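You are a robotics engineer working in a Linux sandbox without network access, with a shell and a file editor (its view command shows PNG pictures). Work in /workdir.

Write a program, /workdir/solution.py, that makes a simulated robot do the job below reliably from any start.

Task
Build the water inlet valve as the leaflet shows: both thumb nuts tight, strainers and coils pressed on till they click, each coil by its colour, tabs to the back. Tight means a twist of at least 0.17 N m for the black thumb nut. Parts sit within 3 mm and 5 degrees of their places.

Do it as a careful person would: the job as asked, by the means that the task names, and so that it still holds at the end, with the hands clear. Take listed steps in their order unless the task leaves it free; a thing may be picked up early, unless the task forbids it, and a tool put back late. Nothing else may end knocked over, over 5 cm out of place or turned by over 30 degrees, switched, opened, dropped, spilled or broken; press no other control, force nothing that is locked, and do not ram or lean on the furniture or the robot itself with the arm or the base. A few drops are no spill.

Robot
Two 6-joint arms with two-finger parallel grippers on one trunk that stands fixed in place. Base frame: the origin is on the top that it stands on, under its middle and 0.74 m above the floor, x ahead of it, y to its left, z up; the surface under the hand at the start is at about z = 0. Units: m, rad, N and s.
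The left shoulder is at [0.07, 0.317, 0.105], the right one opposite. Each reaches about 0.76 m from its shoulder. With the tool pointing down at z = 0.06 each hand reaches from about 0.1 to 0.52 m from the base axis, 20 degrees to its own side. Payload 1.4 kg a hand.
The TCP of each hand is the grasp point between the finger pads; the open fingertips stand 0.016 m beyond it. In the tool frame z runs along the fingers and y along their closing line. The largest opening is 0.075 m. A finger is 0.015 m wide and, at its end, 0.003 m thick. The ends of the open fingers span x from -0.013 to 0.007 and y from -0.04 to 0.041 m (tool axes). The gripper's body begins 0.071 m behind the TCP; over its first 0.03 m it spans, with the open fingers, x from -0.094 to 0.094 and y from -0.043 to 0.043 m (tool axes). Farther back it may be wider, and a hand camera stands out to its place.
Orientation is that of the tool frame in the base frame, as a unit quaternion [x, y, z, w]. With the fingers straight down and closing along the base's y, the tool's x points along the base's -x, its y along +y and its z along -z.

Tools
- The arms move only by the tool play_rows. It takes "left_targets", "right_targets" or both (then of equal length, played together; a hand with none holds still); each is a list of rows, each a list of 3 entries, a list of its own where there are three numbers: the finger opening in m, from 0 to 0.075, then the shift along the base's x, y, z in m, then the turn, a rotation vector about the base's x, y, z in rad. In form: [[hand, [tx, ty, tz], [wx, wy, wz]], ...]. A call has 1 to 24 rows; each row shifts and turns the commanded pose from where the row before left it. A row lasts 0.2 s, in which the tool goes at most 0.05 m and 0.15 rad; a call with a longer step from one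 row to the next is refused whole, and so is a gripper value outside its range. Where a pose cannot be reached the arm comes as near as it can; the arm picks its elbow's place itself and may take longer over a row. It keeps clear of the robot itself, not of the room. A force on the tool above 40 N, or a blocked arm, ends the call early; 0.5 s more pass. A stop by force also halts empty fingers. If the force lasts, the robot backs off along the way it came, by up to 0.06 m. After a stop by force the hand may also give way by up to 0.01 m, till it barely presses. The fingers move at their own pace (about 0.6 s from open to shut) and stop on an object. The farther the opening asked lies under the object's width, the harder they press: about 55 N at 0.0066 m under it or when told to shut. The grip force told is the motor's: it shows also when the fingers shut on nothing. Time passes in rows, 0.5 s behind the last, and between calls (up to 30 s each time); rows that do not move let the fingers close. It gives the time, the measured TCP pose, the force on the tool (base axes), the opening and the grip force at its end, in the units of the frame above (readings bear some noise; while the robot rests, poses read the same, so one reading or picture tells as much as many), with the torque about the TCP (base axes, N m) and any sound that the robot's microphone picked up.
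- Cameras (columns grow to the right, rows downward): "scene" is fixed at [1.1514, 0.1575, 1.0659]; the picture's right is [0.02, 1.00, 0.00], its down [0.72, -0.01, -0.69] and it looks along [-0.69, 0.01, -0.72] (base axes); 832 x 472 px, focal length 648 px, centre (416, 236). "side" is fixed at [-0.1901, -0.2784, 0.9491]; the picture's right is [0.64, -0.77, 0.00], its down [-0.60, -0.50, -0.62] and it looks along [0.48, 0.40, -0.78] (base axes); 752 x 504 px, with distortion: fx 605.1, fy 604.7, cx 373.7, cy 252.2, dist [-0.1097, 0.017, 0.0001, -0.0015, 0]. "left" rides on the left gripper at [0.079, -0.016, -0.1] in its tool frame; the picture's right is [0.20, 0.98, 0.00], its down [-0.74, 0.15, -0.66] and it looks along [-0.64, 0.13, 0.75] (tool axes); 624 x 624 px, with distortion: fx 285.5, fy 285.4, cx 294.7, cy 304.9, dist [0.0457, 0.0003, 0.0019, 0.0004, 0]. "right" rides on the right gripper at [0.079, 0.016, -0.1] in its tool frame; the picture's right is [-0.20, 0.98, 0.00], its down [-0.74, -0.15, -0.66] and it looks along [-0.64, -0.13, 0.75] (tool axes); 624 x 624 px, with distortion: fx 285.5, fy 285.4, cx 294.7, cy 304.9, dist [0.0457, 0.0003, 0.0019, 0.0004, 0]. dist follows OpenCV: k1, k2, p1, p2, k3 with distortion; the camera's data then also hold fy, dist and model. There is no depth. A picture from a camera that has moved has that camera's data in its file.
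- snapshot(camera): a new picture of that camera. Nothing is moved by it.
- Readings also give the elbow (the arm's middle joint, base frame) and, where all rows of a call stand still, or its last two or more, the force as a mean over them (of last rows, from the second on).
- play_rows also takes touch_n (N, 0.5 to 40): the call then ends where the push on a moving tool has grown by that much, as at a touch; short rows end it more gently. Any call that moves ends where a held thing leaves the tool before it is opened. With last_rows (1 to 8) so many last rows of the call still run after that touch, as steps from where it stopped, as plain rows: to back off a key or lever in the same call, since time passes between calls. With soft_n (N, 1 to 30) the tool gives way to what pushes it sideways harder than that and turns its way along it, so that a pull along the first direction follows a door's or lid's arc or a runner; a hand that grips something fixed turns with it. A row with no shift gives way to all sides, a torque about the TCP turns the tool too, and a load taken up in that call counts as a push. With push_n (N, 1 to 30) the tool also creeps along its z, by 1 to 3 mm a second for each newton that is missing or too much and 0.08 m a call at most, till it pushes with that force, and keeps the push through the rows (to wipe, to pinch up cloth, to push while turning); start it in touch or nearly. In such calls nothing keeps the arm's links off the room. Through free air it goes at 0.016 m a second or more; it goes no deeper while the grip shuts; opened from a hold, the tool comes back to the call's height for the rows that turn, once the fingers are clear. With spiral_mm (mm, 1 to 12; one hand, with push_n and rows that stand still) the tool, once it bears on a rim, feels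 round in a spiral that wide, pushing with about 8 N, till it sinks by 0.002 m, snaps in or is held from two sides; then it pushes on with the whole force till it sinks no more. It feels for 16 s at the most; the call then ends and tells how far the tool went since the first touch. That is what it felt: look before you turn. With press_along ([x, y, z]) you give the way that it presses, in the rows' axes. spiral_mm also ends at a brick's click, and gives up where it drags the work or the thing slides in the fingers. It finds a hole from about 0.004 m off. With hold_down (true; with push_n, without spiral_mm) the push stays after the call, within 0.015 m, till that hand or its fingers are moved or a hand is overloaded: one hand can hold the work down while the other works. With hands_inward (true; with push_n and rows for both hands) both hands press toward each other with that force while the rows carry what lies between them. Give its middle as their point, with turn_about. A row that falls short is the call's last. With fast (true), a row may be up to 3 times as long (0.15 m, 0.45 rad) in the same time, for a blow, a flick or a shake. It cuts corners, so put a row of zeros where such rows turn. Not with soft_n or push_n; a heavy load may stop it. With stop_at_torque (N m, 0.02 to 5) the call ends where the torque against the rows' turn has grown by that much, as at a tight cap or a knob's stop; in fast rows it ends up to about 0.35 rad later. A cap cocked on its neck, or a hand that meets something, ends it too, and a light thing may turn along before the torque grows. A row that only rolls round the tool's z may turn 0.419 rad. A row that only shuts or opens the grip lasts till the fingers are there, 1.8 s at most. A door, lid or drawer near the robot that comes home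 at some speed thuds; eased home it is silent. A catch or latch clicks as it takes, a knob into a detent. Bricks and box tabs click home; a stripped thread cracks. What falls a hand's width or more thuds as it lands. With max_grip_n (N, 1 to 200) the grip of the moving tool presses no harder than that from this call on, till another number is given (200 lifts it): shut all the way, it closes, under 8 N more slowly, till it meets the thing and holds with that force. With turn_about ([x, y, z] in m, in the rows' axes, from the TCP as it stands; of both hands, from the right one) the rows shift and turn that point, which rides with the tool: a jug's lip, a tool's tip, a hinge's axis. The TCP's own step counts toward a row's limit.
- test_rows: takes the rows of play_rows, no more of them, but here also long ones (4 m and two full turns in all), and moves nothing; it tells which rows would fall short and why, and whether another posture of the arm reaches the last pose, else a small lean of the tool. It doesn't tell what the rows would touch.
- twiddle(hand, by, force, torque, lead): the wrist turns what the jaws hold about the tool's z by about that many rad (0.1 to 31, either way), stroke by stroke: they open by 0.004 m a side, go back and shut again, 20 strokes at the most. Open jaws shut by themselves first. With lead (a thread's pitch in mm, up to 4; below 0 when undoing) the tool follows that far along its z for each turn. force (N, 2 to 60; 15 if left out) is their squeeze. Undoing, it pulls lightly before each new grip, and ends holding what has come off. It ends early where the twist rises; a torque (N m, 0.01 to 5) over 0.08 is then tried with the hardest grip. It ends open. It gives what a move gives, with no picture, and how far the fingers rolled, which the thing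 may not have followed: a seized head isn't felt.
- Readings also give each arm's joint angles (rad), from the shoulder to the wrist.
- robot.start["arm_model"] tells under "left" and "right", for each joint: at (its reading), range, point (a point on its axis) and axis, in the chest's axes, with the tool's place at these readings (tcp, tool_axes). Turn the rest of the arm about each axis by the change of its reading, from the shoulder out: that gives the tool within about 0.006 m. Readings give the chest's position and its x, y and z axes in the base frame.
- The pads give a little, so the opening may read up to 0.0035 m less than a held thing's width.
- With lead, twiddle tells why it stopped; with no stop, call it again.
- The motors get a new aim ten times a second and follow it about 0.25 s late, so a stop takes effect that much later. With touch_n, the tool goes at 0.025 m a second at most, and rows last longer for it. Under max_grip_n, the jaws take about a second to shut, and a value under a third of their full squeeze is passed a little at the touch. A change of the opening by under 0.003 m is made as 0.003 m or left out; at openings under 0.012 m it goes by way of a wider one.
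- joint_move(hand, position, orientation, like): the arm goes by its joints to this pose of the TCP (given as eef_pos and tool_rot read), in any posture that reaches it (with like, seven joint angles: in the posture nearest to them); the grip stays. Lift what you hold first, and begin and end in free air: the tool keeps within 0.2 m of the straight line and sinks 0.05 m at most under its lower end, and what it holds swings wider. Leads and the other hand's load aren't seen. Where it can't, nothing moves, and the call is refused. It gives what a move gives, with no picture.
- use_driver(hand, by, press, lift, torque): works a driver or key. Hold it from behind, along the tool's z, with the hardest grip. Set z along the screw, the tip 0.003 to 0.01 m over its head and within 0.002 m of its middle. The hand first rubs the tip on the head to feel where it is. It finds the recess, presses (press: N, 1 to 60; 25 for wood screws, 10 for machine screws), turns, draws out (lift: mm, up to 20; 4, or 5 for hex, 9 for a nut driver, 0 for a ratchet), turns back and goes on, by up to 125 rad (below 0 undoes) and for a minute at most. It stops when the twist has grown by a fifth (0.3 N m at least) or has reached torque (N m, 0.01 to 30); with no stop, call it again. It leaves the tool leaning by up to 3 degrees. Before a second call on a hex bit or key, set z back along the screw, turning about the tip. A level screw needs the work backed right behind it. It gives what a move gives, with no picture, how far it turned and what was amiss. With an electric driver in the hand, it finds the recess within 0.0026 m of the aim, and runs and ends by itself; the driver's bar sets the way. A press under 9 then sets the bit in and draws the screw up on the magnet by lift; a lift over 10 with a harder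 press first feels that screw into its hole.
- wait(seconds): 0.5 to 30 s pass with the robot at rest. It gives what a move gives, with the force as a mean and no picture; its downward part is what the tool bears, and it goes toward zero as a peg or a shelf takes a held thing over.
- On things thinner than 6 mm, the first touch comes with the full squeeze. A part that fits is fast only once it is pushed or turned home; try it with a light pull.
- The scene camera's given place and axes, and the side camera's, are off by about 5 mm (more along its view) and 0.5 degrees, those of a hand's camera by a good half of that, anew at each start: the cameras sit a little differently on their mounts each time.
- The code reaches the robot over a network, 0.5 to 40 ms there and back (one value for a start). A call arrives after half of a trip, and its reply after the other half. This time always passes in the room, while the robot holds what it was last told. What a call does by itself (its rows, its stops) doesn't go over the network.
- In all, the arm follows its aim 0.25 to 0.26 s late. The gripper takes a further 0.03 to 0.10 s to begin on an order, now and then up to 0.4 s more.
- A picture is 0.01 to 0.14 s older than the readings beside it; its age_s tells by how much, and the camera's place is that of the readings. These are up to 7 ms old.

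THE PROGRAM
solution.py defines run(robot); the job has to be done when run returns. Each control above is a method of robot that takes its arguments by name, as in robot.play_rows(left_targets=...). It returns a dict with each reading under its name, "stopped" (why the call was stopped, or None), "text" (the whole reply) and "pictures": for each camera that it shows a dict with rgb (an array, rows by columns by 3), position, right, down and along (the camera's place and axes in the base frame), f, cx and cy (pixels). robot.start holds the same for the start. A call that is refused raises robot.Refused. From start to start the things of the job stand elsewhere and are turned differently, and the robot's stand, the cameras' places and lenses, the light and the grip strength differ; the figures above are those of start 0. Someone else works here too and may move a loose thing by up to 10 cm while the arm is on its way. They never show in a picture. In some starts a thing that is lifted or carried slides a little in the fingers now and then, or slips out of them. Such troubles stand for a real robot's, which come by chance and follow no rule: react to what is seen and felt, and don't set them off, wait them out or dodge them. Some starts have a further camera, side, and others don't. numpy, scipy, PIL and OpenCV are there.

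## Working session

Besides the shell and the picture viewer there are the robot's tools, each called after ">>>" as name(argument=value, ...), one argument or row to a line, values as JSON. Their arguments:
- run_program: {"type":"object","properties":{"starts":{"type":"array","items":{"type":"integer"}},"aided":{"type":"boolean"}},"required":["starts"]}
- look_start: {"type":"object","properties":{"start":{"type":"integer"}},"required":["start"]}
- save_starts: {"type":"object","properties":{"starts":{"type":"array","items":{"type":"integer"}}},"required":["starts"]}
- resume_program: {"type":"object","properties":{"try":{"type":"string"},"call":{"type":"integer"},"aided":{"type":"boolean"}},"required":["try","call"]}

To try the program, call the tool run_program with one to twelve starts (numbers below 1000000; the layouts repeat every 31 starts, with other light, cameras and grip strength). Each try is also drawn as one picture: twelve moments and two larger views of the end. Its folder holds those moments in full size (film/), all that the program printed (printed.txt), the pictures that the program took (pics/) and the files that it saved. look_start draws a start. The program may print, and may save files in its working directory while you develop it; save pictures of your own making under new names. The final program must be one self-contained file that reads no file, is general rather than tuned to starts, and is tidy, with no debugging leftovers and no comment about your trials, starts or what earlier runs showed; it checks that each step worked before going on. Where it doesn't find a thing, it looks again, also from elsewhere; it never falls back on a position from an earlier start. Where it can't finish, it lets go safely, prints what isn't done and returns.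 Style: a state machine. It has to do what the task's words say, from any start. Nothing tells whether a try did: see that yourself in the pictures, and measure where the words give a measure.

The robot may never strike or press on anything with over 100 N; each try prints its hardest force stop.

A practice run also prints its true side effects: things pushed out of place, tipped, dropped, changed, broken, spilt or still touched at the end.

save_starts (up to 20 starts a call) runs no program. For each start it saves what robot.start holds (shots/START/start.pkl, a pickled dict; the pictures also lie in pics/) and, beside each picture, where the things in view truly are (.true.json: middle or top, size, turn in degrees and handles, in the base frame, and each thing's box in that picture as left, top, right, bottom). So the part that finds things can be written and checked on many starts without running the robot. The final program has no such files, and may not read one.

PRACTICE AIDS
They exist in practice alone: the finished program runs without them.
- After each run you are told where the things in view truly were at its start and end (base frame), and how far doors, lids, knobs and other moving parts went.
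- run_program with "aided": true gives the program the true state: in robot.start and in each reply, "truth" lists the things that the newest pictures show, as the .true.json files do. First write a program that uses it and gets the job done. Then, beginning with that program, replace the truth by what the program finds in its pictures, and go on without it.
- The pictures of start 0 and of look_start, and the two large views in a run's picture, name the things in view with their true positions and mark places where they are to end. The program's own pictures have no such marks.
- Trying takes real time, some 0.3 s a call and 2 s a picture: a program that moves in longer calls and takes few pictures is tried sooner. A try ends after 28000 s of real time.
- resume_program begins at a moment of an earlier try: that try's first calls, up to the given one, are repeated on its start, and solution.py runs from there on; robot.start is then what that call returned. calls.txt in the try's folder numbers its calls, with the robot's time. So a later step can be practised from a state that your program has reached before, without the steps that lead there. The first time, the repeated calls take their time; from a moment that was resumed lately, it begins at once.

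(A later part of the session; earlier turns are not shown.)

```bash
cd /workdir; cat src/g_hands.py
```

```text
# ----------------------------------------------------------------------------------- handling

LOOK = 22 * MM  # how far above a part's top the fingertips wait while the camera looks at it

# Twists in N m as they are read, which is with up to 0.15 N m of the joints' friction.  The lesser
# one counts where the pads slip on the knurl before the other is reached.
AMPLE_TWIST, LEAST_TWIST = 0.45, 0.34
ROUND_NUT = 35 * MM  # the fingers' opening between strokes
LEANS = (0, -0.23, 0.23, -0.46, 0.46, -0.69)
RIGHTING_LEANS = LEANS + (0.69, -0.6, 0.6)


@dataclass
class Grasp:
    """How an arm takes a part: the tool's heading against the part, and its lean.  Where the tool
    has to stand aside, along the closing line, one finger draws the part in as they shut."""
    arm: Arm
    kind: Kind
    heading: float
    lean: float = 0.0
    aside: float = 0.0
    spare: float = 20 * MM  # how much wider than the part the fingers open
    shallow: float = 0.0    # how much higher than usual they stay
    cost: float = 0.0

    @property
    def opening(self):
        return self.kind.width + self.spare + 2 * abs(self.aside)

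    @property
    def sweep(self):
        """Openings that the fingers pass through as they shut."""
        return [*np.arange(self.opening, 0 if self.aside else self.kind.width, -12 * MM), self.kind.width]

    def tool(self, lower=0.0):
        """The tool's pose in the part's frame."""
        R = pointing_down(self.heading, self.lean)
        height = self.kind.tips + self.shallow - lower + 4 * MM + 3 * MM * abs(self.lean)
        return pose(R, UP * height - R[:, 2] * (TIP - 4 * MM) + R[:, 1] * self.aside)

    def gets_round(self):
        """Whether the open fingers clear the part itself."""
        points = apply(self.tool(), hand_points(self.opening))
        return not self.kind.fallen or self.kind.shape.distance(points).min() > 4 * MM

    def risk(self):
        if self.kind.fallen:
            risk = 12 * max(0.25, self.righted()[0]) + 25 * min(0.5, abs(np.sin(self.heading))) * bool(self.kind.grips)
        else:
            risk = 2 * abs(self.lean) + 0.4 * abs(np.sin(2 * self.heading)) * bool(self.kind.grips)
        return risk + 3 * bool(self.aside) + 2 * (self.spare < 15 * MM) + 3 * bool(self.shallow)

    def likeness(self, other):
        """1 if another grasp puts the fingers in the same places, 2 if the whole hand."""
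        turn = self.heading - other.heading
        return (self.arm is other.arm and abs(np.sin(turn)) < 0.6) * (
            1 + (np.cos(turn) > 0 and abs(self.lean - other.lean) < 0.15))

    def righted(self):
        """The least tilt that leaning the tool over leaves a fallen part with, and that lean."""
        part = (inv(self.tool()) @ self.kind.shape.lie)[:3, :3]
        return min((tilt_of(pointing_down(0, lean) @ part), lean) for lean in RIGHTING_LEANS)


class Planner:
    """Chooses grasps, wrist turns and places that the arms can reach with the fingers clear."""

    def __init__(self, bench):
        self.bench = bench

    def cost(self, arm, tool, gaps, but=None, rise=0.012):
        """How awkward a tool pose is with these openings; None if it can't be had, also when raised by rise."""
        q = arm.joints_for(tool)
        if q is None or arm.chain.margin(q) < 0.07:
            return None
        q = arm.joints_for(shifted(tool, UP * rise), q)
        if q is None or arm.chain.margin(q) < 0.04:
            return None
        points = apply(tool, np.vstack([hand_points(gap) for gap in gaps]))
        room = self.bench.clearance(points, but)
        wrist = apply(arm.stand, arm.chain.frames(q)[2][3:]) + [0.06, 0, 0]
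        to_leaflet = self.bench.far + 0.02 - (np.vstack([points, wrist]) @ [1, 0, -0.37]).max()
        if room < 1.0 * MM or to_leaflet < 0:
            return None
        return (0.15 * abs(q[5]) + 3 * max(0.0, 0.25 - arm.chain.margin(q)) + 10 * max(0.0, 0.06 - to_leaflet)
                + max(0.0, 9 - room / MM) * (0.25 + np.hypot(*tool[:2, 2])))

    def feasible(self, arm, tool, gap, rise=0.03):
        """Asks the robot whether it gets there and has some room to correct, without meeting itself."""
        self.bench.make_room(arm)
        try:
            goal, inward = arm.reaching(tool), -7 * MM * arm.outward(tool[:3, 3])
            over = arm.reaching(shifted(tool, UP * rise), goal)
            climb = (arm.pose(arm.above(over, Bench.TRAVEL)) - arm.pose(over))[:3, 3]
            asides = [np.cross(UP, inward), -7 * MM * UP, -np.cross(UP, inward), inward]
            asides += [inward + UP * rise + climb * share for share in (0, 0.3, 0.6)]
            room = [arm.reaching(shifted(tool, aside), goal) for aside in asides]
            way = arm.route(arm.q, over, Bench.TRAVEL)
            return arm.allows(way[::-(len(way) // 16 + 1)][::-1] + [goal] + room, gap)
        except Setback:
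            return False

    def can_take(self, grasp, T):
        return self.feasible(grasp.arm, T @ grasp.tool(), grasp.opening)

    def picks(self, arm, part, leans=(0,)):
        """The grasps of a part by an arm, the best first."""
        kind, grasps = part.kind, []
        if apart(arm.base, part.position) > 0.55:
            return grasps
        cramped = len(leans) > 1 and kind is not PLATE and apart(arm.base, part.position) < 0.14
        for heading, lean, off_centre, spare, shallow in product(
                ALL_ROUND if kind.grips is None else kind.grips, leans, range(1 + cramped), (20 * MM, 11 * MM),
                range(1 + (kind.fallen or kind in COILS))):
            outward = np.sign(np.sin(arm.azimuth(part.position) - yaw_of(part.pose) - heading))
            aside = off_centre * outward * (OPEN - kind.width - spare) / 2
            grasp = Grasp(arm, kind, heading, lean, aside, spare, shallow * 5 * MM)
            cost = self.cost(arm, part.upright @ grasp.tool(), grasp.sweep, part) if grasp.gets_round() else None
            if cost is not None:
                grasp.cost = cost + grasp.risk() + 3 * sum(map(grasp.likeness, part.spurned))
                grasps.append(grasp)
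        return sorted(grasps, key=lambda grasp: grasp.cost)

    def fitting(self, grasp, seat):
        """The least awkward turn for a part so held to go into its seat: (cost, turn), or None."""
        kind, options = grasp.kind, []
        astray = next((part for part in self.bench.parts if self.bench.over_valve(part.position)), None)
        for turn in ALL_ROUND if kind.turns is None else kind.turns:
            tool = self.bench.valve @ seat.pose(turn, kind.seated + kind.slide) @ grasp.tool()
            cost = self.cost(grasp.arm, tool, [kind.width + 5 * MM], astray, kind.mouths[0] - kind.seated + 2 * MM)
            if cost is not None:
                options.append((cost + 0.3 * abs(np.cos(turn + grasp.heading)), turn, tool))
        return next(((cost, turn) for cost, turn, tool in sorted(options, key=lambda option: option[0])
                     if self.feasible(grasp.arm, tool, kind.width)), None)

    def fittings(self, seat):
        """For each heading of the builder's tool on a part that can go into the seat: (cost, turn)."""
        kind, builder = seat.kind, self.bench.builder
        if kind.grips is None:
            best = self.fitting(Grasp(builder, kind, 0.0), seat)
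            return {heading: (best[0], best[1] - heading) for heading in ALL_ROUND if best}
        found = {heading: self.fitting(Grasp(builder, kind, heading), seat) for heading in kind.grips}
        return {heading: best for heading, best in found.items() if best}

    def direct(self, part, fittings):
        """The builder's best upright grasp that leads straight into the seat, or None."""
        grasps = [grasp for grasp in self.picks(self.bench.builder, part) if grasp.heading in fittings]
        grasps.sort(key=lambda grasp: grasp.cost + fittings[grasp.heading][0])
        return next((grasp for grasp in grasps if self.can_take(grasp, part.upright)), None)

    def any_grasp(self, part):
        """The best grasp by either arm, leaning if it has to."""
        leans = RIGHTING_LEANS if part.kind.fallen else LEANS
        grasps = [grasp for arm in self.bench.arms for grasp in self.picks(arm, part, leans)]
        grasps.sort(key=lambda grasp: grasp.cost)
        return next((grasp for grasp in grasps if self.can_take(grasp, part.upright)), None)

    def poke(self, part):
        """A way to set the shut fingertips on a part's middle, corner first so as to catch in a hole; or None."""
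        kind, grasps = part.kind, []
        for arm, heading, lean in product(self.bench.arms, kind.grips if kind is PLATE else ALL_ROUND, (0.3, -0.3)):
            grasp = Grasp(arm, kind, heading, lean, spare=-kind.width, shallow=kind.top - kind.tips + 3 * MM)
            grasp.cost = self.cost(arm, part.upright @ grasp.tool(), [0.0], part)
            grasps += [] if grasp.cost is None else [grasp]
        grasps.sort(key=lambda grasp: grasp.cost - grasp.lean)
        return next((grasp for grasp in grasps if self.can_take(grasp, part.upright)), None)

    def free_places(self, kind, but, strain):
        """For each spot where a part has room round it, its poses there; the least strain first."""
        bench = self.bench
        length = kind.span + 0.014
        footprint = np.mgrid[-length:length + MM:length / 6, 0:1, 0.008:1].reshape(3, -1).T
        for on_tray, room in product((False, True), (0.045, 0.03)):
            for spot in sorted(bench.ground(), key=strain):
                if (bench.on_tray(spot) == on_tray and strain(spot) < 1
                        and all(apart(spot, other) > 0.05 for other in bench.blocked)):
                    places = [standing(spot, yaw) for yaw in ALL_ROUND]
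                    yield [T for T in places if bench.clearance(apply(T, footprint), but) > room]

    def righting(self, grasp, part):
        """Where a fallen part is set down with the tool leaning the other way.  If that is not
        enough to stand it up, the arm can do the same once more there."""
        arm, (tilt, lean) = grasp.arm, grasp.righted()
        leaning = [replace(grasp, lean=way * lean).tool() for way in ((1, -1) if tilt > 0.4 else (1,))]

        def strain(spot):
            return (0.5 * apart(spot, part.position) + 2 * max(0.0, 0.24 - apart(spot, (0, 0)))
                    + 2 * max(0.0, apart(spot, arm.base) - 0.33) + (not 0.18 < apart(spot, arm.base) < 0.42))

        def suits(T):
            return (self.bench.clearance(apply(T @ leaning[0], hand_points(grasp.opening)), part) > 6 * MM
                    and all(self.cost(arm, T @ tool, [grasp.opening], part, 0.035) is not None for tool in leaning))

        for places in self.free_places(grasp.kind, part, strain):
            places.sort(key=lambda T: abs(np.cos(yaw_of(T) + grasp.heading - arm.azimuth(T[:3, 3]))))
            for T in islice(filter(suits, places), 2):
                if all(self.feasible(arm, T @ tool, grasp.opening) for tool in leaning):
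                    return T @ leaning[0] @ inv(grasp.tool())
        return None

    def strain(self, spot):
        """How ill a spot suits for handing a part over; 1 or more where it does not."""
        bench = self.bench
        return (sum(max(0.0, apart(spot, arm.base) - 0.3) for arm in bench.arms) + max(0.0, 0.17 - apart(spot, (0, 0)))
                + (not 0.17 < apart(spot, bench.builder.base) < 0.43))

    def staging(self, grasp, part, fittings):
        """Where the part, so held, is best put down for the builder to take it into its seat."""
        kind = grasp.kind
        if kind.fallen:
            return self.righting(grasp, part)
        for places in self.free_places(kind, part, self.strain):
            options = []
            for T in places:
                cost = self.cost(grasp.arm, T @ grasp.tool(), [kind.width + 20 * MM], part)
                if cost is None:
                    continue
                next_grasps = [] if kind.grips is None else self.picks(self.bench.builder, Part(kind, T))
                onward = [g.cost + fittings[g.heading][0] for g in next_grasps if g.heading in fittings]
                if onward or kind.grips is None:
                    options.append((cost + min(onward, default=0.0), T))
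            for _, T in sorted(options, key=lambda option: option[0])[:4]:
                if self.can_take(grasp, T) and self.direct(Part(kind, T), fittings):
                    return T
        return None


class Hand:
    """An arm at work on one part."""

    def __init__(self, bench, grasp):
        self.bench, self.grasp, self.arm, self.kind = bench, grasp, grasp.arm, grasp.kind
        self.held = None   # the part's pose in the tool's frame
        self.grip_gap = 0.0

    # Taking.

    def locate(self, view, guess, close):
        """A loose part's pose as this view shows it, or None; from close up it is known quite well."""
        kind, shape = self.kind, self.bench.in_context(self.kind.shape, guess)
        doubt = [0.7 * DEG, 0.7 * DEG, 1e-4 if kind.grips is None else 10 * DEG, 5 * MM, 5 * MM, 3 * MM]

        def measure(turns):
            start = snap(view, shape, [stepped(guess, [0, 0, t * DEG, 0, 0, 0]) for t in turns], 8 if close else 22)
            return fit(view, shape, start, doubt, widths=(3, 3, 2, 2, 1.5, 1, 1))

        found = measure((0,) if kind.grips is None else (-4, 0, 4) if kind is PLATE or close else (-10, 0, 10))
        if kind in COILS and not close:
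            turned = measure(range(0, 360, 10))
            found = turned if turned.quality > found.quality + 0.07 else found
        return found.pose if found.quality > (0.3 if close else 0.43) - 0.08 * kind.fallen else None

    def deeper(self, part):
        """The fingertips reach past the plate's lower face where that is off the table."""
        return 3 * MM if self.kind is PLATE and part.position[2] > 10 * MM else 0.0

    def grasp_pose(self, part):
        return part.upright @ self.grasp.tool(self.deeper(part))

    def approach(self, part):
        """Brings the open fingers round the part; tells whether it is still turned as was planned for."""
        arm, kind, yaw = self.arm, self.kind, yaw_of(part.pose)
        arm.opening = self.grasp.opening
        rise = UP * (kind.top - kind.tips + LOOK)
        self.bench.travel(arm, arm.reaching(shifted(self.grasp_pose(part), rise)))
        self.look_at(part, close=False)
        if abs(wrap(yaw_of(part.pose) - yaw)) > 20 * DEG:
            return False
        above = shifted(self.grasp_pose(part), UP * 3 * MM)
        if not (arm.line(shifted(above, 0.6 * rise)) and arm.line(above, still=2)):
            raise Setback("the fingers were stopped on their way down")
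        self.look_at(part, close=True)
        return True

    def look_at(self, part, close):
        seen = self.locate(self.bench.picture(self.arm), part.pose, close)
        if seen is None:
            raise Setback(f"the {self.kind.name} is no longer where it was")
        if self.kind is DIAPHRAGM:  # askew in a bowl, it passes for being level with the rim
< truncated lines 282-301 >
...idth) < (0.6 * kind.width if kind.fallen else 3.5 * MM):
                break
            part.pose = shifted(part.pose, UP * np.sign(arm.gap - kind.width) * 2.5 * MM)
            arm.grip(self.grasp.opening)
        else:
            raise Setback(f"the fingers did not close on the {kind.name}")
        self.grip_gap = arm.gap
        held = inv(before) @ part.pose
        held[1, 3] -= apply(held, self.pivot)[1]
        if kind is PLATE:
            held[:3, :3] = self.grasp.tool()[:3, :3].T
        self.held = held

    def drag(self, part):
        """Draws the part toward where there is most room; only a little if it lies high up."""
        arm = self.arm
        ways = [rot(UP * angle)[:, 0] for angle in ALL_ROUND]
        way = max(ways, key=lambda way: self.bench.clearance(apply(part.pose, [self.pivot]) + 0.015 * way, part))
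        arm.line(shifted(self.surround(part), -UP * 5 * MM), pace=0.15)
        self.bear(3)
        start = arm.pose()
        for reach in np.arange(4, 60, 4) * MM:
            moved = arm.play([arm.bearing(arm.reaching(shifted(start, way * reach), arm.q), 3)])
            if not moved or (arm.pose() - start)[:3, 3] @ way > (8 if part.position[2] > 20 * MM else 25) * MM:
                break
        arm.play([arm.q])
        arm.rise(LOOK, pace=0.3)

    def lift(self):
        """Raises the part clear of the table or of its seat, and looks at how it is held."""
        foot = self.foot()[:3, 3]
        if self.bench.over_valve(foot):
            self.arm.rise(max(0.0, self.kind.mouths[0] + 9 * MM - foot[2]), pace=0.2)
        else:
            self.arm.rise(25 * MM)
        self.check_hold()
        self.look_in_hand(self.bench.picture(self.arm), fresh=True)

    def jammed(self):
        """Whether the load tells that the part, just lifted off a tray's rim, takes the tray along."""
        return self.kind is not PLATE and self.arm.force[2] < -4 and self.bench.on_rim(self.foot()[:3, 3])

    @property
    def pivot(self):
        """The point of the part that lies between the fingertips."""
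        return UP * min(self.kind.tips + 4 * MM, self.kind.top / 2 + self.kind.tips / 2)

    # Carrying.

    def holding(self):
        return self.held is not None and abs(self.arm.gap - self.grip_gap) < 2.5 * MM

    def check_hold(self):
        if not self.holding():
            raise Setback(f"the {self.kind.name} slipped out of the fingers")

    def foot(self):
        return self.arm.pose() @ self.held

    def carry(self, target, height):
        """Takes the part to the pose target, with its foot at least height over the table on the way."""
        arm = self.arm
        try:
            self.bench.travel(arm, arm.reaching(target @ inv(self.held)), height + (arm.pose() - self.foot())[2, 3])
        finally:
            self.check_hold()

    def look_in_hand(self, view, fresh=False):
        """Measures how the part sits in the fingers, and hides it for what else is looked for.
        An earlier measure stands till another one is clearly better, as when the part has slid."""
        shape, guess = self.kind.shape, view.tool @ self.held
        doubt = np.array([DEG, DEG, 1e-4 if self.kind.grips is None else 3 * DEG] + [1.5 * MM] * 3)
        wide_doubt = 3 * doubt
        if self.kind is DIAPHRAGM:  # rubber gives in the grip, so its size tells little of its distance
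            shape = shape.squashed(self.held[1, :3], (13 * MM - self.arm.gap) / (29 * MM))
            doubt[5] = 0.3 * MM
        measure = lambda guess, doubt: fit(view, shape, guess, doubt, self.pivot, (2, 1.5, 1, 1))
        known = fit(view, shape, guess, doubt / 30, self.pivot, (1,))
        found = best_of([measure(guess, doubt), measure(snap(view, shape, [guess], 7), doubt)])
        slid = lambda: found.quality > max(0.45, 1.7 * known.quality)
        if found.quality < 0.55 or slid():
            pivot = apply(self.held, self.pivot)
            swung = [view.tool @ pose(rot([0, tilt * DEG, 0]), pivot) @ shifted(self.held, -pivot)
                     for tilt in range(-32, 33, 8)]
            other = best_of([measure(snap(view, shape, [T], 20), wide_doubt) for T in swung])
            fooled = self.kind is DIAPHRAGM and not recognise(view, DIAPHRAGM, other.pose)  # by a bowl's edge
            if (other.quality > found.quality + 0.1 and not fooled
                    and matches(view, shape, other.pose) > 1.1 * matches(view, shape, found.pose)):
                found = other
        if fresh or slid():
            self.held = inv(view.tool) @ found.pose
        view.hide(shape.hulls(), view.tool @ self.held)

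    # Putting down.

    def lower(self, target):
        """Lowers the part straight onto the pose target and a little beyond; gives how far it stops short."""
        self.arm.line(shifted(target, -UP * 1.5 * MM) @ inv(self.held), pace=0.15)
        return self.foot()[2, 3] - target[2, 3]

    def bear(self, force, q=None):
        """Presses straight down from the readings q; tells whether the arm went through with it."""
        arm = self.arm
        aim = arm.bearing(arm.q if q is None else q, force)
        return arm.play([arm.aim + (aim - arm.aim) * share for share in (1 / 3, 2 / 3, 1, 1)])

    def open(self):
        """Eases off and opens the fingers as far as there is room."""
        arm = self.arm
        arm.play([arm.q])
        roomy = lambda gap: self.bench.clearance(apply(arm.pose(), hand_points(gap))) > 2.5 * MM
        arm.grip(next(filter(roomy, self.kind.width + np.array([20, 14, 9]) * MM), self.kind.width + 5 * MM))

    def let_go(self):
        self.open()
        self.held = None
        self.arm.anchor()
        self.arm.rise(self.kind.top - self.kind.tips + LOOK, pace=0.3)

    def set_down(self, target):
        """Puts the part on the table; gives its pose there."""
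        arm = self.arm
        target = shifted(target, -UP * apply(target, np.vstack(self.kind.shape.hulls()))[:, 2].min())
        self.carry(shifted(target, UP * 25 * MM), 0.1)
        self.look_in_hand(self.bench.picture(arm))
        arm.line(shifted(target, UP * 8 * MM) @ inv(self.held))
        arm.settle(shifted(target, UP * 7 * MM) @ inv(self.held), 4 * MM, 3 * MM, 0.7 * DEG)
        if self.lower(shifted(target, -UP * 1.5 * MM)) > 11 * MM:
            self.bench.blocked.append(target[:3, 3])
            raise Setback(f"something is in the way of the {self.kind.name}")
        self.check_hold()
        placed = self.foot()
        self.let_go()
        return standing(placed[:3, 3], yaw_of(placed))

    # Fitting.

    def sight(self):
        """One picture tells both how the part is held and where the valve is; gives the valve's pose."""
        self.check_hold()
        view = self.bench.picture(self.arm)
        self.look_in_hand(view)
        if tilt_of(self.grasp.tool() @ self.held) > 10 * DEG:
            raise Setback(f"the {self.kind.name} has swung in the fingers")
        return self.bench.follow_valve(view)

    def sinking(self, depth):
        """The turn of the shoulder alone that lowers the part by depth, and the level drift it brings."""
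        twist = self.arm.chain.jacobian(self.arm.link + self.arm.offset)[1][:, 1]
        way = twist[:3] + np.cross(twist[3:], (self.foot() - self.arm.pose())[:3, 3])
        angle = -depth / way[2]
        return angle, way * angle * [1, 1, 0]

    def align(self, place):
        """Holds the part over a place on the valve till a picture shows that the shoulder alone
        will lower it in; gives that place's pose."""
        for look in range(8):
            mouth = self.sight() @ place
            error = difference(self.foot(), mouth)
            landing = error[:3] + self.sinking(error[2] + MM)[1]
            miss = np.hypot(*landing[:2]) + abs(error[5]) * self.kind.span
            if (miss < (0.5 + 0.04 * look) * MM and 0.3 * MM < error[2] < 4.5 * MM
                    and np.linalg.norm(error[3:]) < 1.5 * DEG):
                break
            goal = shifted(mouth, UP * 2.5 * MM - self.sinking(3.5 * MM)[1])
            self.arm.settle(goal @ inv(self.held), 0.3 * MM, 0.9 * MM, 0.8 * DEG,
                            0.15 * DEG if self.kind.span else 0.8 * DEG, tries=16)
            self.arm.play([self.arm.aim])
        return mouth

    def learn_from_rim(self, place):
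        """A part that bears on the rim is level with it, which tells its distance from the camera."""
        rim = self.sight() @ place
        sight_line = self.held[:3, 3] - self.arm.mount[:3, 3]
        sight_line /= (self.arm.pose()[:3, :3] @ sight_line)[2]
        rise = rim[2, 3] - self.foot()[2, 3]
        if abs(rise) < 3.5 * MM:
            self.held = shifted(self.held, sight_line * rise)

    def enter(self, mouth, place):
        """Lowers the part into the mouth by the shoulder alone; tells whether it went in."""
        arm, shoulder = self.arm, np.eye(6)[1]
        start, height = arm.q + shoulder * arm.FRICTION[1], self.foot()[2, 3] - mouth[2, 3]
        for depths in (np.linspace(-height, 5 * MM, 5), (6.5 * MM, 8 * MM)):
            arm.play([start + shoulder * self.sinking(height + depth)[0] for depth in [*depths, depths[-1]]])
            if mouth[2, 3] - self.foot()[2, 3] > 3 * MM:
                return True
        if self.kind.grips is None:
            self.learn_from_rim(place)
        arm.play([start - shoulder * (2 * arm.FRICTION[1] + self.sinking(MM)[0])] * 2)
        arm.anchor()
        return False

    def insert(self, seat, turn):
        """Takes the part through the mouths of its seat and down as far as it goes by itself."""
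        kind = self.kind
        self.carry(self.bench.valve @ seat.pose(turn, kind.mouths[0] + 9 * MM), 0.1)
        mouth, self.arm.clicks = None, 0
        for height in kind.mouths:
            if mouth is not None:
                self.arm.line(shifted(mouth, UP * (height + 6 * MM - mouth[2, 3])) @ inv(self.held), 0.15, still=2)
            for scatter in (0, 0, 0.3, 0.4, 0.5, 0.7, 0.9):
                place = shifted(seat.pose(turn, height), self.bench.chance.normal(0, scatter * MM, 3) * [1, 1, 0])
                mouth = self.align(place)
                if self.enter(mouth, place):
                    break
            else:
                raise Setback(f"the {seat} does not go in")
        rest = shifted(mouth, UP * (kind.seated + kind.slide - kind.mouths[-1]))
        short = self.lower(rest)
        if kind is not DIAPHRAGM:
            self.bear(3)
            short = self.foot()[2, 3] - rest[2, 3]
        self.check_hold()
        if short > (1 if kind is DIAPHRAGM else 6 if kind.fasten == "press" else 3.5) * MM:
            raise Setback(f"the {seat} stops short")
        return rest

    def press(self):
        """Presses harder and harder till the part clicks; tells whether it did."""
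        arm, q = self.arm, self.arm.q
        for force in np.arange(6, 50, 3):
            if not self.bear(force, q) or arm.clicks or arm.force[2] > 35:
                break
        self.bear(0, q)
        return arm.clicks > 0

    def get_on_top(self, rest):
        """Lets the part go where it rests and sets the fingertips on its rim."""
        arm = self.arm
        on_top = pose(pointing_down(heading_of(arm.pose())), rest[:3, 3] + UP * (self.kind.top + TIP))
        self.open()
        arm.anchor()
        arm.line(shifted(on_top, UP * 9 * MM), pace=0.3)
        arm.settle(shifted(on_top, UP * 7 * MM), 1.0 * MM, 1.5 * MM)
        arm.grip(self.kind.width - 8 * MM)
        arm.line(shifted(on_top, -UP * MM), pace=0.15)

    # Screwing: the tool swings about the nut's axis; swing is its turn from pointing outward, clockwise.

    def swung(self, axis, swing):
        return pose(pointing_down(self.arm.azimuth(axis) - swing), axis)

    def swing(self, axis):
        return wrap(self.arm.azimuth(axis) - heading_of(self.arm.pose()))

    def arc(self, axis, end):
        start, path = self.swing(axis), [self.arm.q]
        for swing in np.linspace(start, end, int(abs(end - start) / 0.14) + 2)[1:]:
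            path.append(self.arm.reaching(self.swung(axis, swing), path[-1]))
        return path[1:]

    def swing_limit(self, axis, side):
        """How far the tool can swing to that side and open there."""
        arm, swing = self.arm, self.swing(axis)
        for limit in side * np.arange(1.6, side * swing, -0.1):
            path = self.arc(axis, limit + 0.15 * side)
            if self.roomy(axis, limit) and min(map(arm.chain.margin, path)) > 0.03 and arm.allows(path, ROUND_NUT):
                return limit
        return swing

    def roomy(self, axis, swing):
        points = apply(self.swung(axis, swing), hand_points(ROUND_NUT))
        return self.bench.clearance(points[points[:, 2] > NUT.mouths[0]]) > 4.5 * MM

    def regrip(self, axis, swing):
        """Lets the nut go and takes it again at that swing; the fingers hop, to keep off the next tube."""
        arm = self.arm
        arm.play([arm.q])
        arm.grip(ROUND_NUT)
        arm.anchor()
        hop = self.arc(axis + UP * 8 * MM, swing)
        over = arm.reaching(self.swung(axis + UP * 8 * MM, self.swing(axis)), arm.q)
        arm.follow([over, over, *hop, hop[-1], arm.reaching(self.swung(axis, swing), hop[-1])])
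        arm.settle(self.swung(axis, swing), 1.5 * MM, 1.5 * MM, 2 * DEG)
        arm.grip(0.0)
        self.check_hold()

    def tighten(self, axis, limit):
        """Turns on in small steps till the twist is ample; gives the greatest twist that was read."""
        arm, most = self.arm, 0.0
        for swing in np.arange(self.swing(axis), limit, 4 * DEG)[1:]:
            moved = arm.play([arm.reaching(self.swung(axis, swing), arm.q)] * 2)
            most = max(most, arm.torque[2])
            if most > AMPLE_TWIST or not moved:
                break
        return most

    def screw(self, rest):
        """Runs the nut down stroke by stroke and tightens it; tells whether it got tight."""
        arm = self.arm
        axis = rest[:3, 3] + UP * (TIP + 5.5 * MM - self.kind.slide)
        first, last = self.swing_limit(axis, -1), self.swing_limit(axis, 1)
        turned, twists = 0.0, []
        while turned < 70 and last - first > 0.5:
            self.regrip(axis, first)
            path = self.arc(axis, last)
            if turned < 5:
                self.bear(2)
                path = [arm.bearing(q, 2) for q in path]
            ran = arm.play(path, stop_at_torque=0.1)
            turned += max(0.5, self.swing(axis) - first)
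            if not ran and turned > 15:
                starts = np.arange(min(-0.5, last - 1.2), first, -0.1)
                self.regrip(axis, next((start for start in starts if self.roomy(axis, start)), first))
                twists.append(self.tighten(axis, min(last, 0.9)))
                if twists[-1] > AMPLE_TWIST or min([0.0, *twists][-2:]) > LEAST_TWIST:
                    return True
        return False
```

```bash
cd /workdir; sed -n 278,305p src/g_hands.py; cat src/h_job.py
```

```text
        seen = self.locate(self.bench.picture(self.arm), part.pose, close)
        if seen is None:
            raise Setback(f"the {self.kind.name} is no longer where it was")
        if self.kind is DIAPHRAGM:  # askew in a bowl, it passes for being level with the rim
            seen[2, 3] = min(seen[2, 3], 38.5 * MM)
        part.pose = seen

    def surround(self, part):
        """Brings the open fingers to just where they are to shut; gives the tool's pose."""
        goal, leeway = self.grasp_pose(part), max(2 * MM, 0.2 * (self.kind.top - self.kind.tips))
        for wanted, allowed in np.array([[0.35, 0.6], [0.6, 1.0]]) * leeway:
            self.arm.settle(goal, 1.0 * MM, wanted, 1.2 * DEG, tries=10)
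            error = difference(goal, self.arm.pose())
            if np.hypot(*error[:2]) < 3.5 * MM and -allowed - self.deeper(part) < error[2] < allowed:
                return self.arm.pose()
        raise Setback(f"the fingers did not get round the {self.kind.name}")

    def take(self, part):
        """Shuts the fingers on the part.  If they meet a wider bit of it, they were too low; if none, too high."""
        arm, kind = self.arm, self.kind
        for _ in range(2):
            before = self.surround(part)
            arm.grip(0.0)
            if abs(arm.gap + MM - kind.width) < (0.6 * kind.width if kind.fallen else 3.5 * MM):
                break
            part.pose = shifted(part.pose, UP * np.sign(arm.gap - kind.width) * 2.5 * MM)
            arm.grip(self.grasp.opening)
        else:


# --------------------------------------------------------------------------- the state machine

class Job:
    """Each state is a method that does its bit and returns the next state."""

    PATIENCE = 10  # setbacks that one step may have

    def __init__(self, robot):
        self.bench = Bench(robot)
        self.planner = Planner(self.bench)
        self.views = []
        self.seat = None       # the step at hand
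        self.fittings = None   # how the builder can bring a part into that seat
        self.part = self.hand = None
        self.place = None      # where the part is put down, unless it goes straight into the seat
        self.rest = None       # where it has come to rest in the seat
        self.fastened = False  # it has clicked, or it is tight
        self.unchecked = False  # a part may be in or on the seat
        self.spot = None       # where a part was lost
        self.setbacks = self.rounds = 0

    def run(self):
        state = self.wake
        while state is not None:
            try:
                state = state()
            except (Setback, self.bench.robot.Refused, ArithmeticError, ValueError) as setback:
                print(f"Setback: {setback}.")
                self.setbacks += 1
                endings = [self.give_up, self.withdraw, self.report]
                state = ([self.recover] * self.PATIENCE + endings)[self.setbacks - 1]

    # Getting to know the bench.

    def wake(self):
        bench = self.bench
        for arm in bench.arms:
            bench.calibrate_mount(arm, bench.robot.start["pictures"][arm.side])
            bench.park(arm)
        return self.survey

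    def survey(self):
        self.views = self.bench.survey()
        return self.calibrate

    def calibrate(self):
        bench = self.bench
        guess = bench.find_valve(self.views)
        if guess is None:
            raise Setback("the valve is not to be seen")
        bench.builder, bench.helper = sorted(bench.arms, key=lambda arm: apart(arm.base, guess[:3, 3]))
        bench.valve = None
        bench.valve = bench.calibrate_joints(bench.builder, guess)
        bench.calibrate_joints(bench.helper, bench.valve)
        for view in self.views:
            view.camera = view.arm.pose(view.joints) @ view.arm.mount
        bench.trays = find_trays(self.views, bench)
        bench.parts = find_parts(self.views, bench)
        self.seat, self.setbacks = bench.seats[0], 0
        return self.choose if self.all_found() else self.search

    def all_found(self):
        return not any(self.bench.lacks(kind, self.bench.parts) for kind in KINDS)

    def search(self):
        """Looks for loose parts where one was lost and, if any is still lacking, everywhere."""
        bench, name, spot, self.spot = self.bench, self.seat.kind.name, self.spot, None
        older = bench.parts if spot is None else sorted(bench.parts, key=lambda part: -apart(part.position, spot))
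        views = bench.survey(spot)
        if spot is None:
            bench.trays = find_trays(views, bench)
        if spot is None or bench.over_valve(spot, 0.05):
            views += bench.survey_valve()
        bench.note(with_fallen(find_parts(views, bench, name), views, bench, name), older)
        return self.choose if spot is None or self.all_found() else self.search

    # One step of the leaflet.

    def choose(self):
        """Picks a part for the seat at hand and the way to get at it; three vain grasps call for a drag."""
        bench = self.bench
        self.hand = self.place = None
        self.rounds += 1
        if self.rounds > 2 * self.PATIENCE:
            return self.give_up
        parts = [part for part in bench.parts if part.kind.name == self.seat.kind.name]
        if not parts:
            raise Setback(f"no {self.seat.kind.name} is to be seen")
        self.fittings = self.planner.fittings(self.seat)
        on_valve = [part for part in parts if bench.over_valve(part.position)]
        parts = on_valve or sorted(parts, key=lambda part: apart(part.position, bench.builder.base))
        ways = [(self.plan_grasp, self.pick), (self.planner.poke, self.drag)] if self.fittings else []
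        if len(parts[0].spurned) % 4 == 3:
            ways.reverse()
        for (plan, state), self.part in product(ways, parts):
            grasp = plan(self.part)
            if grasp is not None:
                self.hand = Hand(bench, grasp)
                return state
        raise Setback(f"no {self.seat.kind.name} can be brought to its seat")

    def plan_grasp(self, part):
        """A grasp that takes the part straight into the seat, or else to a place on the way; or None."""
        direct = None if part.kind.fallen else self.planner.direct(part, self.fittings)
        if direct is not None:
            return direct
        grasp = self.planner.any_grasp(part)
        self.place = grasp and self.planner.staging(grasp, part, self.fittings)
        return None if self.place is None else grasp

    def drag(self):
        """A part that lies too close to something for the fingers is drawn clear and looked for anew."""
        self.part.doubted = True
        self.part.spurned.append(self.hand.grasp)
        if self.hand.approach(self.part):
            self.hand.drag(self.part)
        self.hand, self.spot = None, self.part.position
        return self.search

    def pick(self):
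        hand, part = self.hand, self.part
        self.fastened, part.doubted = False, True
        part.spurned.append(hand.grasp)
        if not hand.approach(part):
            part.doubted, part.spurned = False, []
            return self.choose
        hand.take(part)
        self.bench.parts.remove(part)
        self.rest = self.bench.valve @ self.seat.pose(0, NUT.seated + NUT.slide)
        if part.kind is NUT and np.linalg.norm(part.position - self.rest[:3, 3] + UP * 3 * MM) < 6 * MM:
            self.rest[:2, 3] = part.position[:2]
            return self.screw
        hand.lift()
        if hand.jammed():
            return self.put_back
        return self.insert if self.place is None else self.put_aside if part.kind.fallen else self.hand_over

    def put_back(self):
        """A jammed part is tried once more with another grasp, but it is not forced."""
        print(f"The {self.seat.kind.name} is jammed on the rim of its tray.")
        self.hand.lower(self.part.pose)
        self.hand.let_go()
        self.bench.parts.append(self.part)
        return self.choose if len(self.part.spurned) < 2 else self.withdraw

    def hand_over(self):
        """A fallen part that is let go settles by itself, so it has to be looked for."""
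        placed = self.hand.set_down(self.place)
        if self.hand.kind.fallen:
            self.hand, self.spot = None, placed[:3, 3]
            return self.search
        self.bench.parts.append(Part(self.seat.kind, placed))
        return self.choose

    def insert(self):
        self.rest = self.hand.insert(self.seat, self.fittings[self.hand.grasp.heading][1])
        return {"lay": self.release, "press": self.press, "screw": self.screw}[self.seat.kind.fasten]

    def press(self):
        """A coil is pressed on as it is held; round a strainer, the fingertips would bear on the port."""
        self.fastened = self.seat.kind in COILS and self.hand.press()
        return self.release if self.fastened else self.press_on_top

    def press_on_top(self):
        self.hand.get_on_top(self.rest)
        self.fastened = self.hand.press()
        if not self.fastened:
            raise Setback(f"the {self.seat} does not click")
        return self.release

    def screw(self):
        self.fastened = self.hand.screw(self.rest)
        return self.release

    def release(self):
        self.hand.let_go()
        return self.check

    def check(self):
        if not self.is_done(self.bench.in_seat(self.seat, self.bench.picture(self.hand.arm))):
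            raise Setback(f"the {self.seat} is not home")
        return self.tick_off

    def is_done(self, T):
        return T is not None and self.seat.holds(T) and (self.fastened or self.seat.kind.fasten == "lay")

    def tick_off(self):
        self.seat.done, self.hand = True, None
        self.fastened = self.unchecked = False
        self.setbacks = self.rounds = 0
        waiting = [seat for seat in self.bench.seats if not seat.done]
        if waiting:
            self.seat = waiting[0]
            return self.choose
        return self.withdraw

    # Setbacks and endings.

    def recover(self):
        """A part that is still held gets another go, or is put down to be taken anew."""
        bench, hand = self.bench, self.hand
        if self.seat is None:
            return self.survey
        if hand is not None and hand.holding() and not self.fastened:
            hand.lift()
            if bench.valve_lost:
                bench.refind_valve()
                return self.put_aside
            return self.insert if self.place is None and self.setbacks % 2 else self.put_aside
        if hand is not None:
            self.hand, self.spot = None, hand.arm.pose()[:3, 3]
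            self.unchecked = bench.over_valve(self.spot, 0.03)
            hand.let_go()
        if bench.valve_lost:
            bench.refind_valve()
        return self.inspect if self.unchecked else self.search

    def put_aside(self):
        self.fittings = self.planner.fittings(self.seat)
        self.place = self.planner.staging(self.hand.grasp, self.part, self.fittings)
        if self.place is None:
            raise Setback(f"there is no room to put the {self.seat.kind.name} down")
        return self.hand_over

    def inspect(self):
        """Takes a close look at the seat: its part may be home, sit askew or be missing."""
        bench, seat, kind = self.bench, self.seat, self.seat.kind
        bench.parts = [part for part in bench.parts if not bench.over_valve(part.position)]
        self.fittings = self.planner.fittings(seat)
        headings = sorted(self.fittings, key=lambda heading: self.fittings[heading][0])
        seen = None
        for heading, height in zip(headings * 2, (LOOK / 2, LOOK)):
            over = seat.pose(self.fittings[heading][1], kind.mouths[0] + kind.top - kind.tips + height)
            tool = bench.valve @ over @ Grasp(bench.builder, kind, heading).tool()
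            bench.travel(bench.builder, bench.builder.reaching(tool))
            T = bench.in_seat(seat, bench.picture(bench.builder))
            if self.is_done(T):
                return self.tick_off
            seen = seen if T is None else T
        self.unchecked = False
        if seen is None:
            return self.tick_off if self.fastened else self.search
        bench.parts.append(Part(kind, bench.valve @ seen))
        return self.choose

    def give_up(self):
        """Puts down what is held, on the bare table if there is room."""
        hand = self.hand
        if hand is not None and hand.holding() and not self.fastened:
            hand.lift()
            self.put_aside()
            self.hand_over()
        return self.withdraw

    def withdraw(self):
        if self.hand is not None and self.hand.held is not None:
            self.hand.let_go()
        if self.bench.active is not None:
            self.bench.park(self.bench.active)
        return self.report

    def report(self):
        missing = [str(seat) for seat in self.bench.seats if not seat.done]
        print("Not done: " + ", ".join(missing) + "." if missing else "The valve is built.")


def run(robot):
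    Job(robot).run()
```

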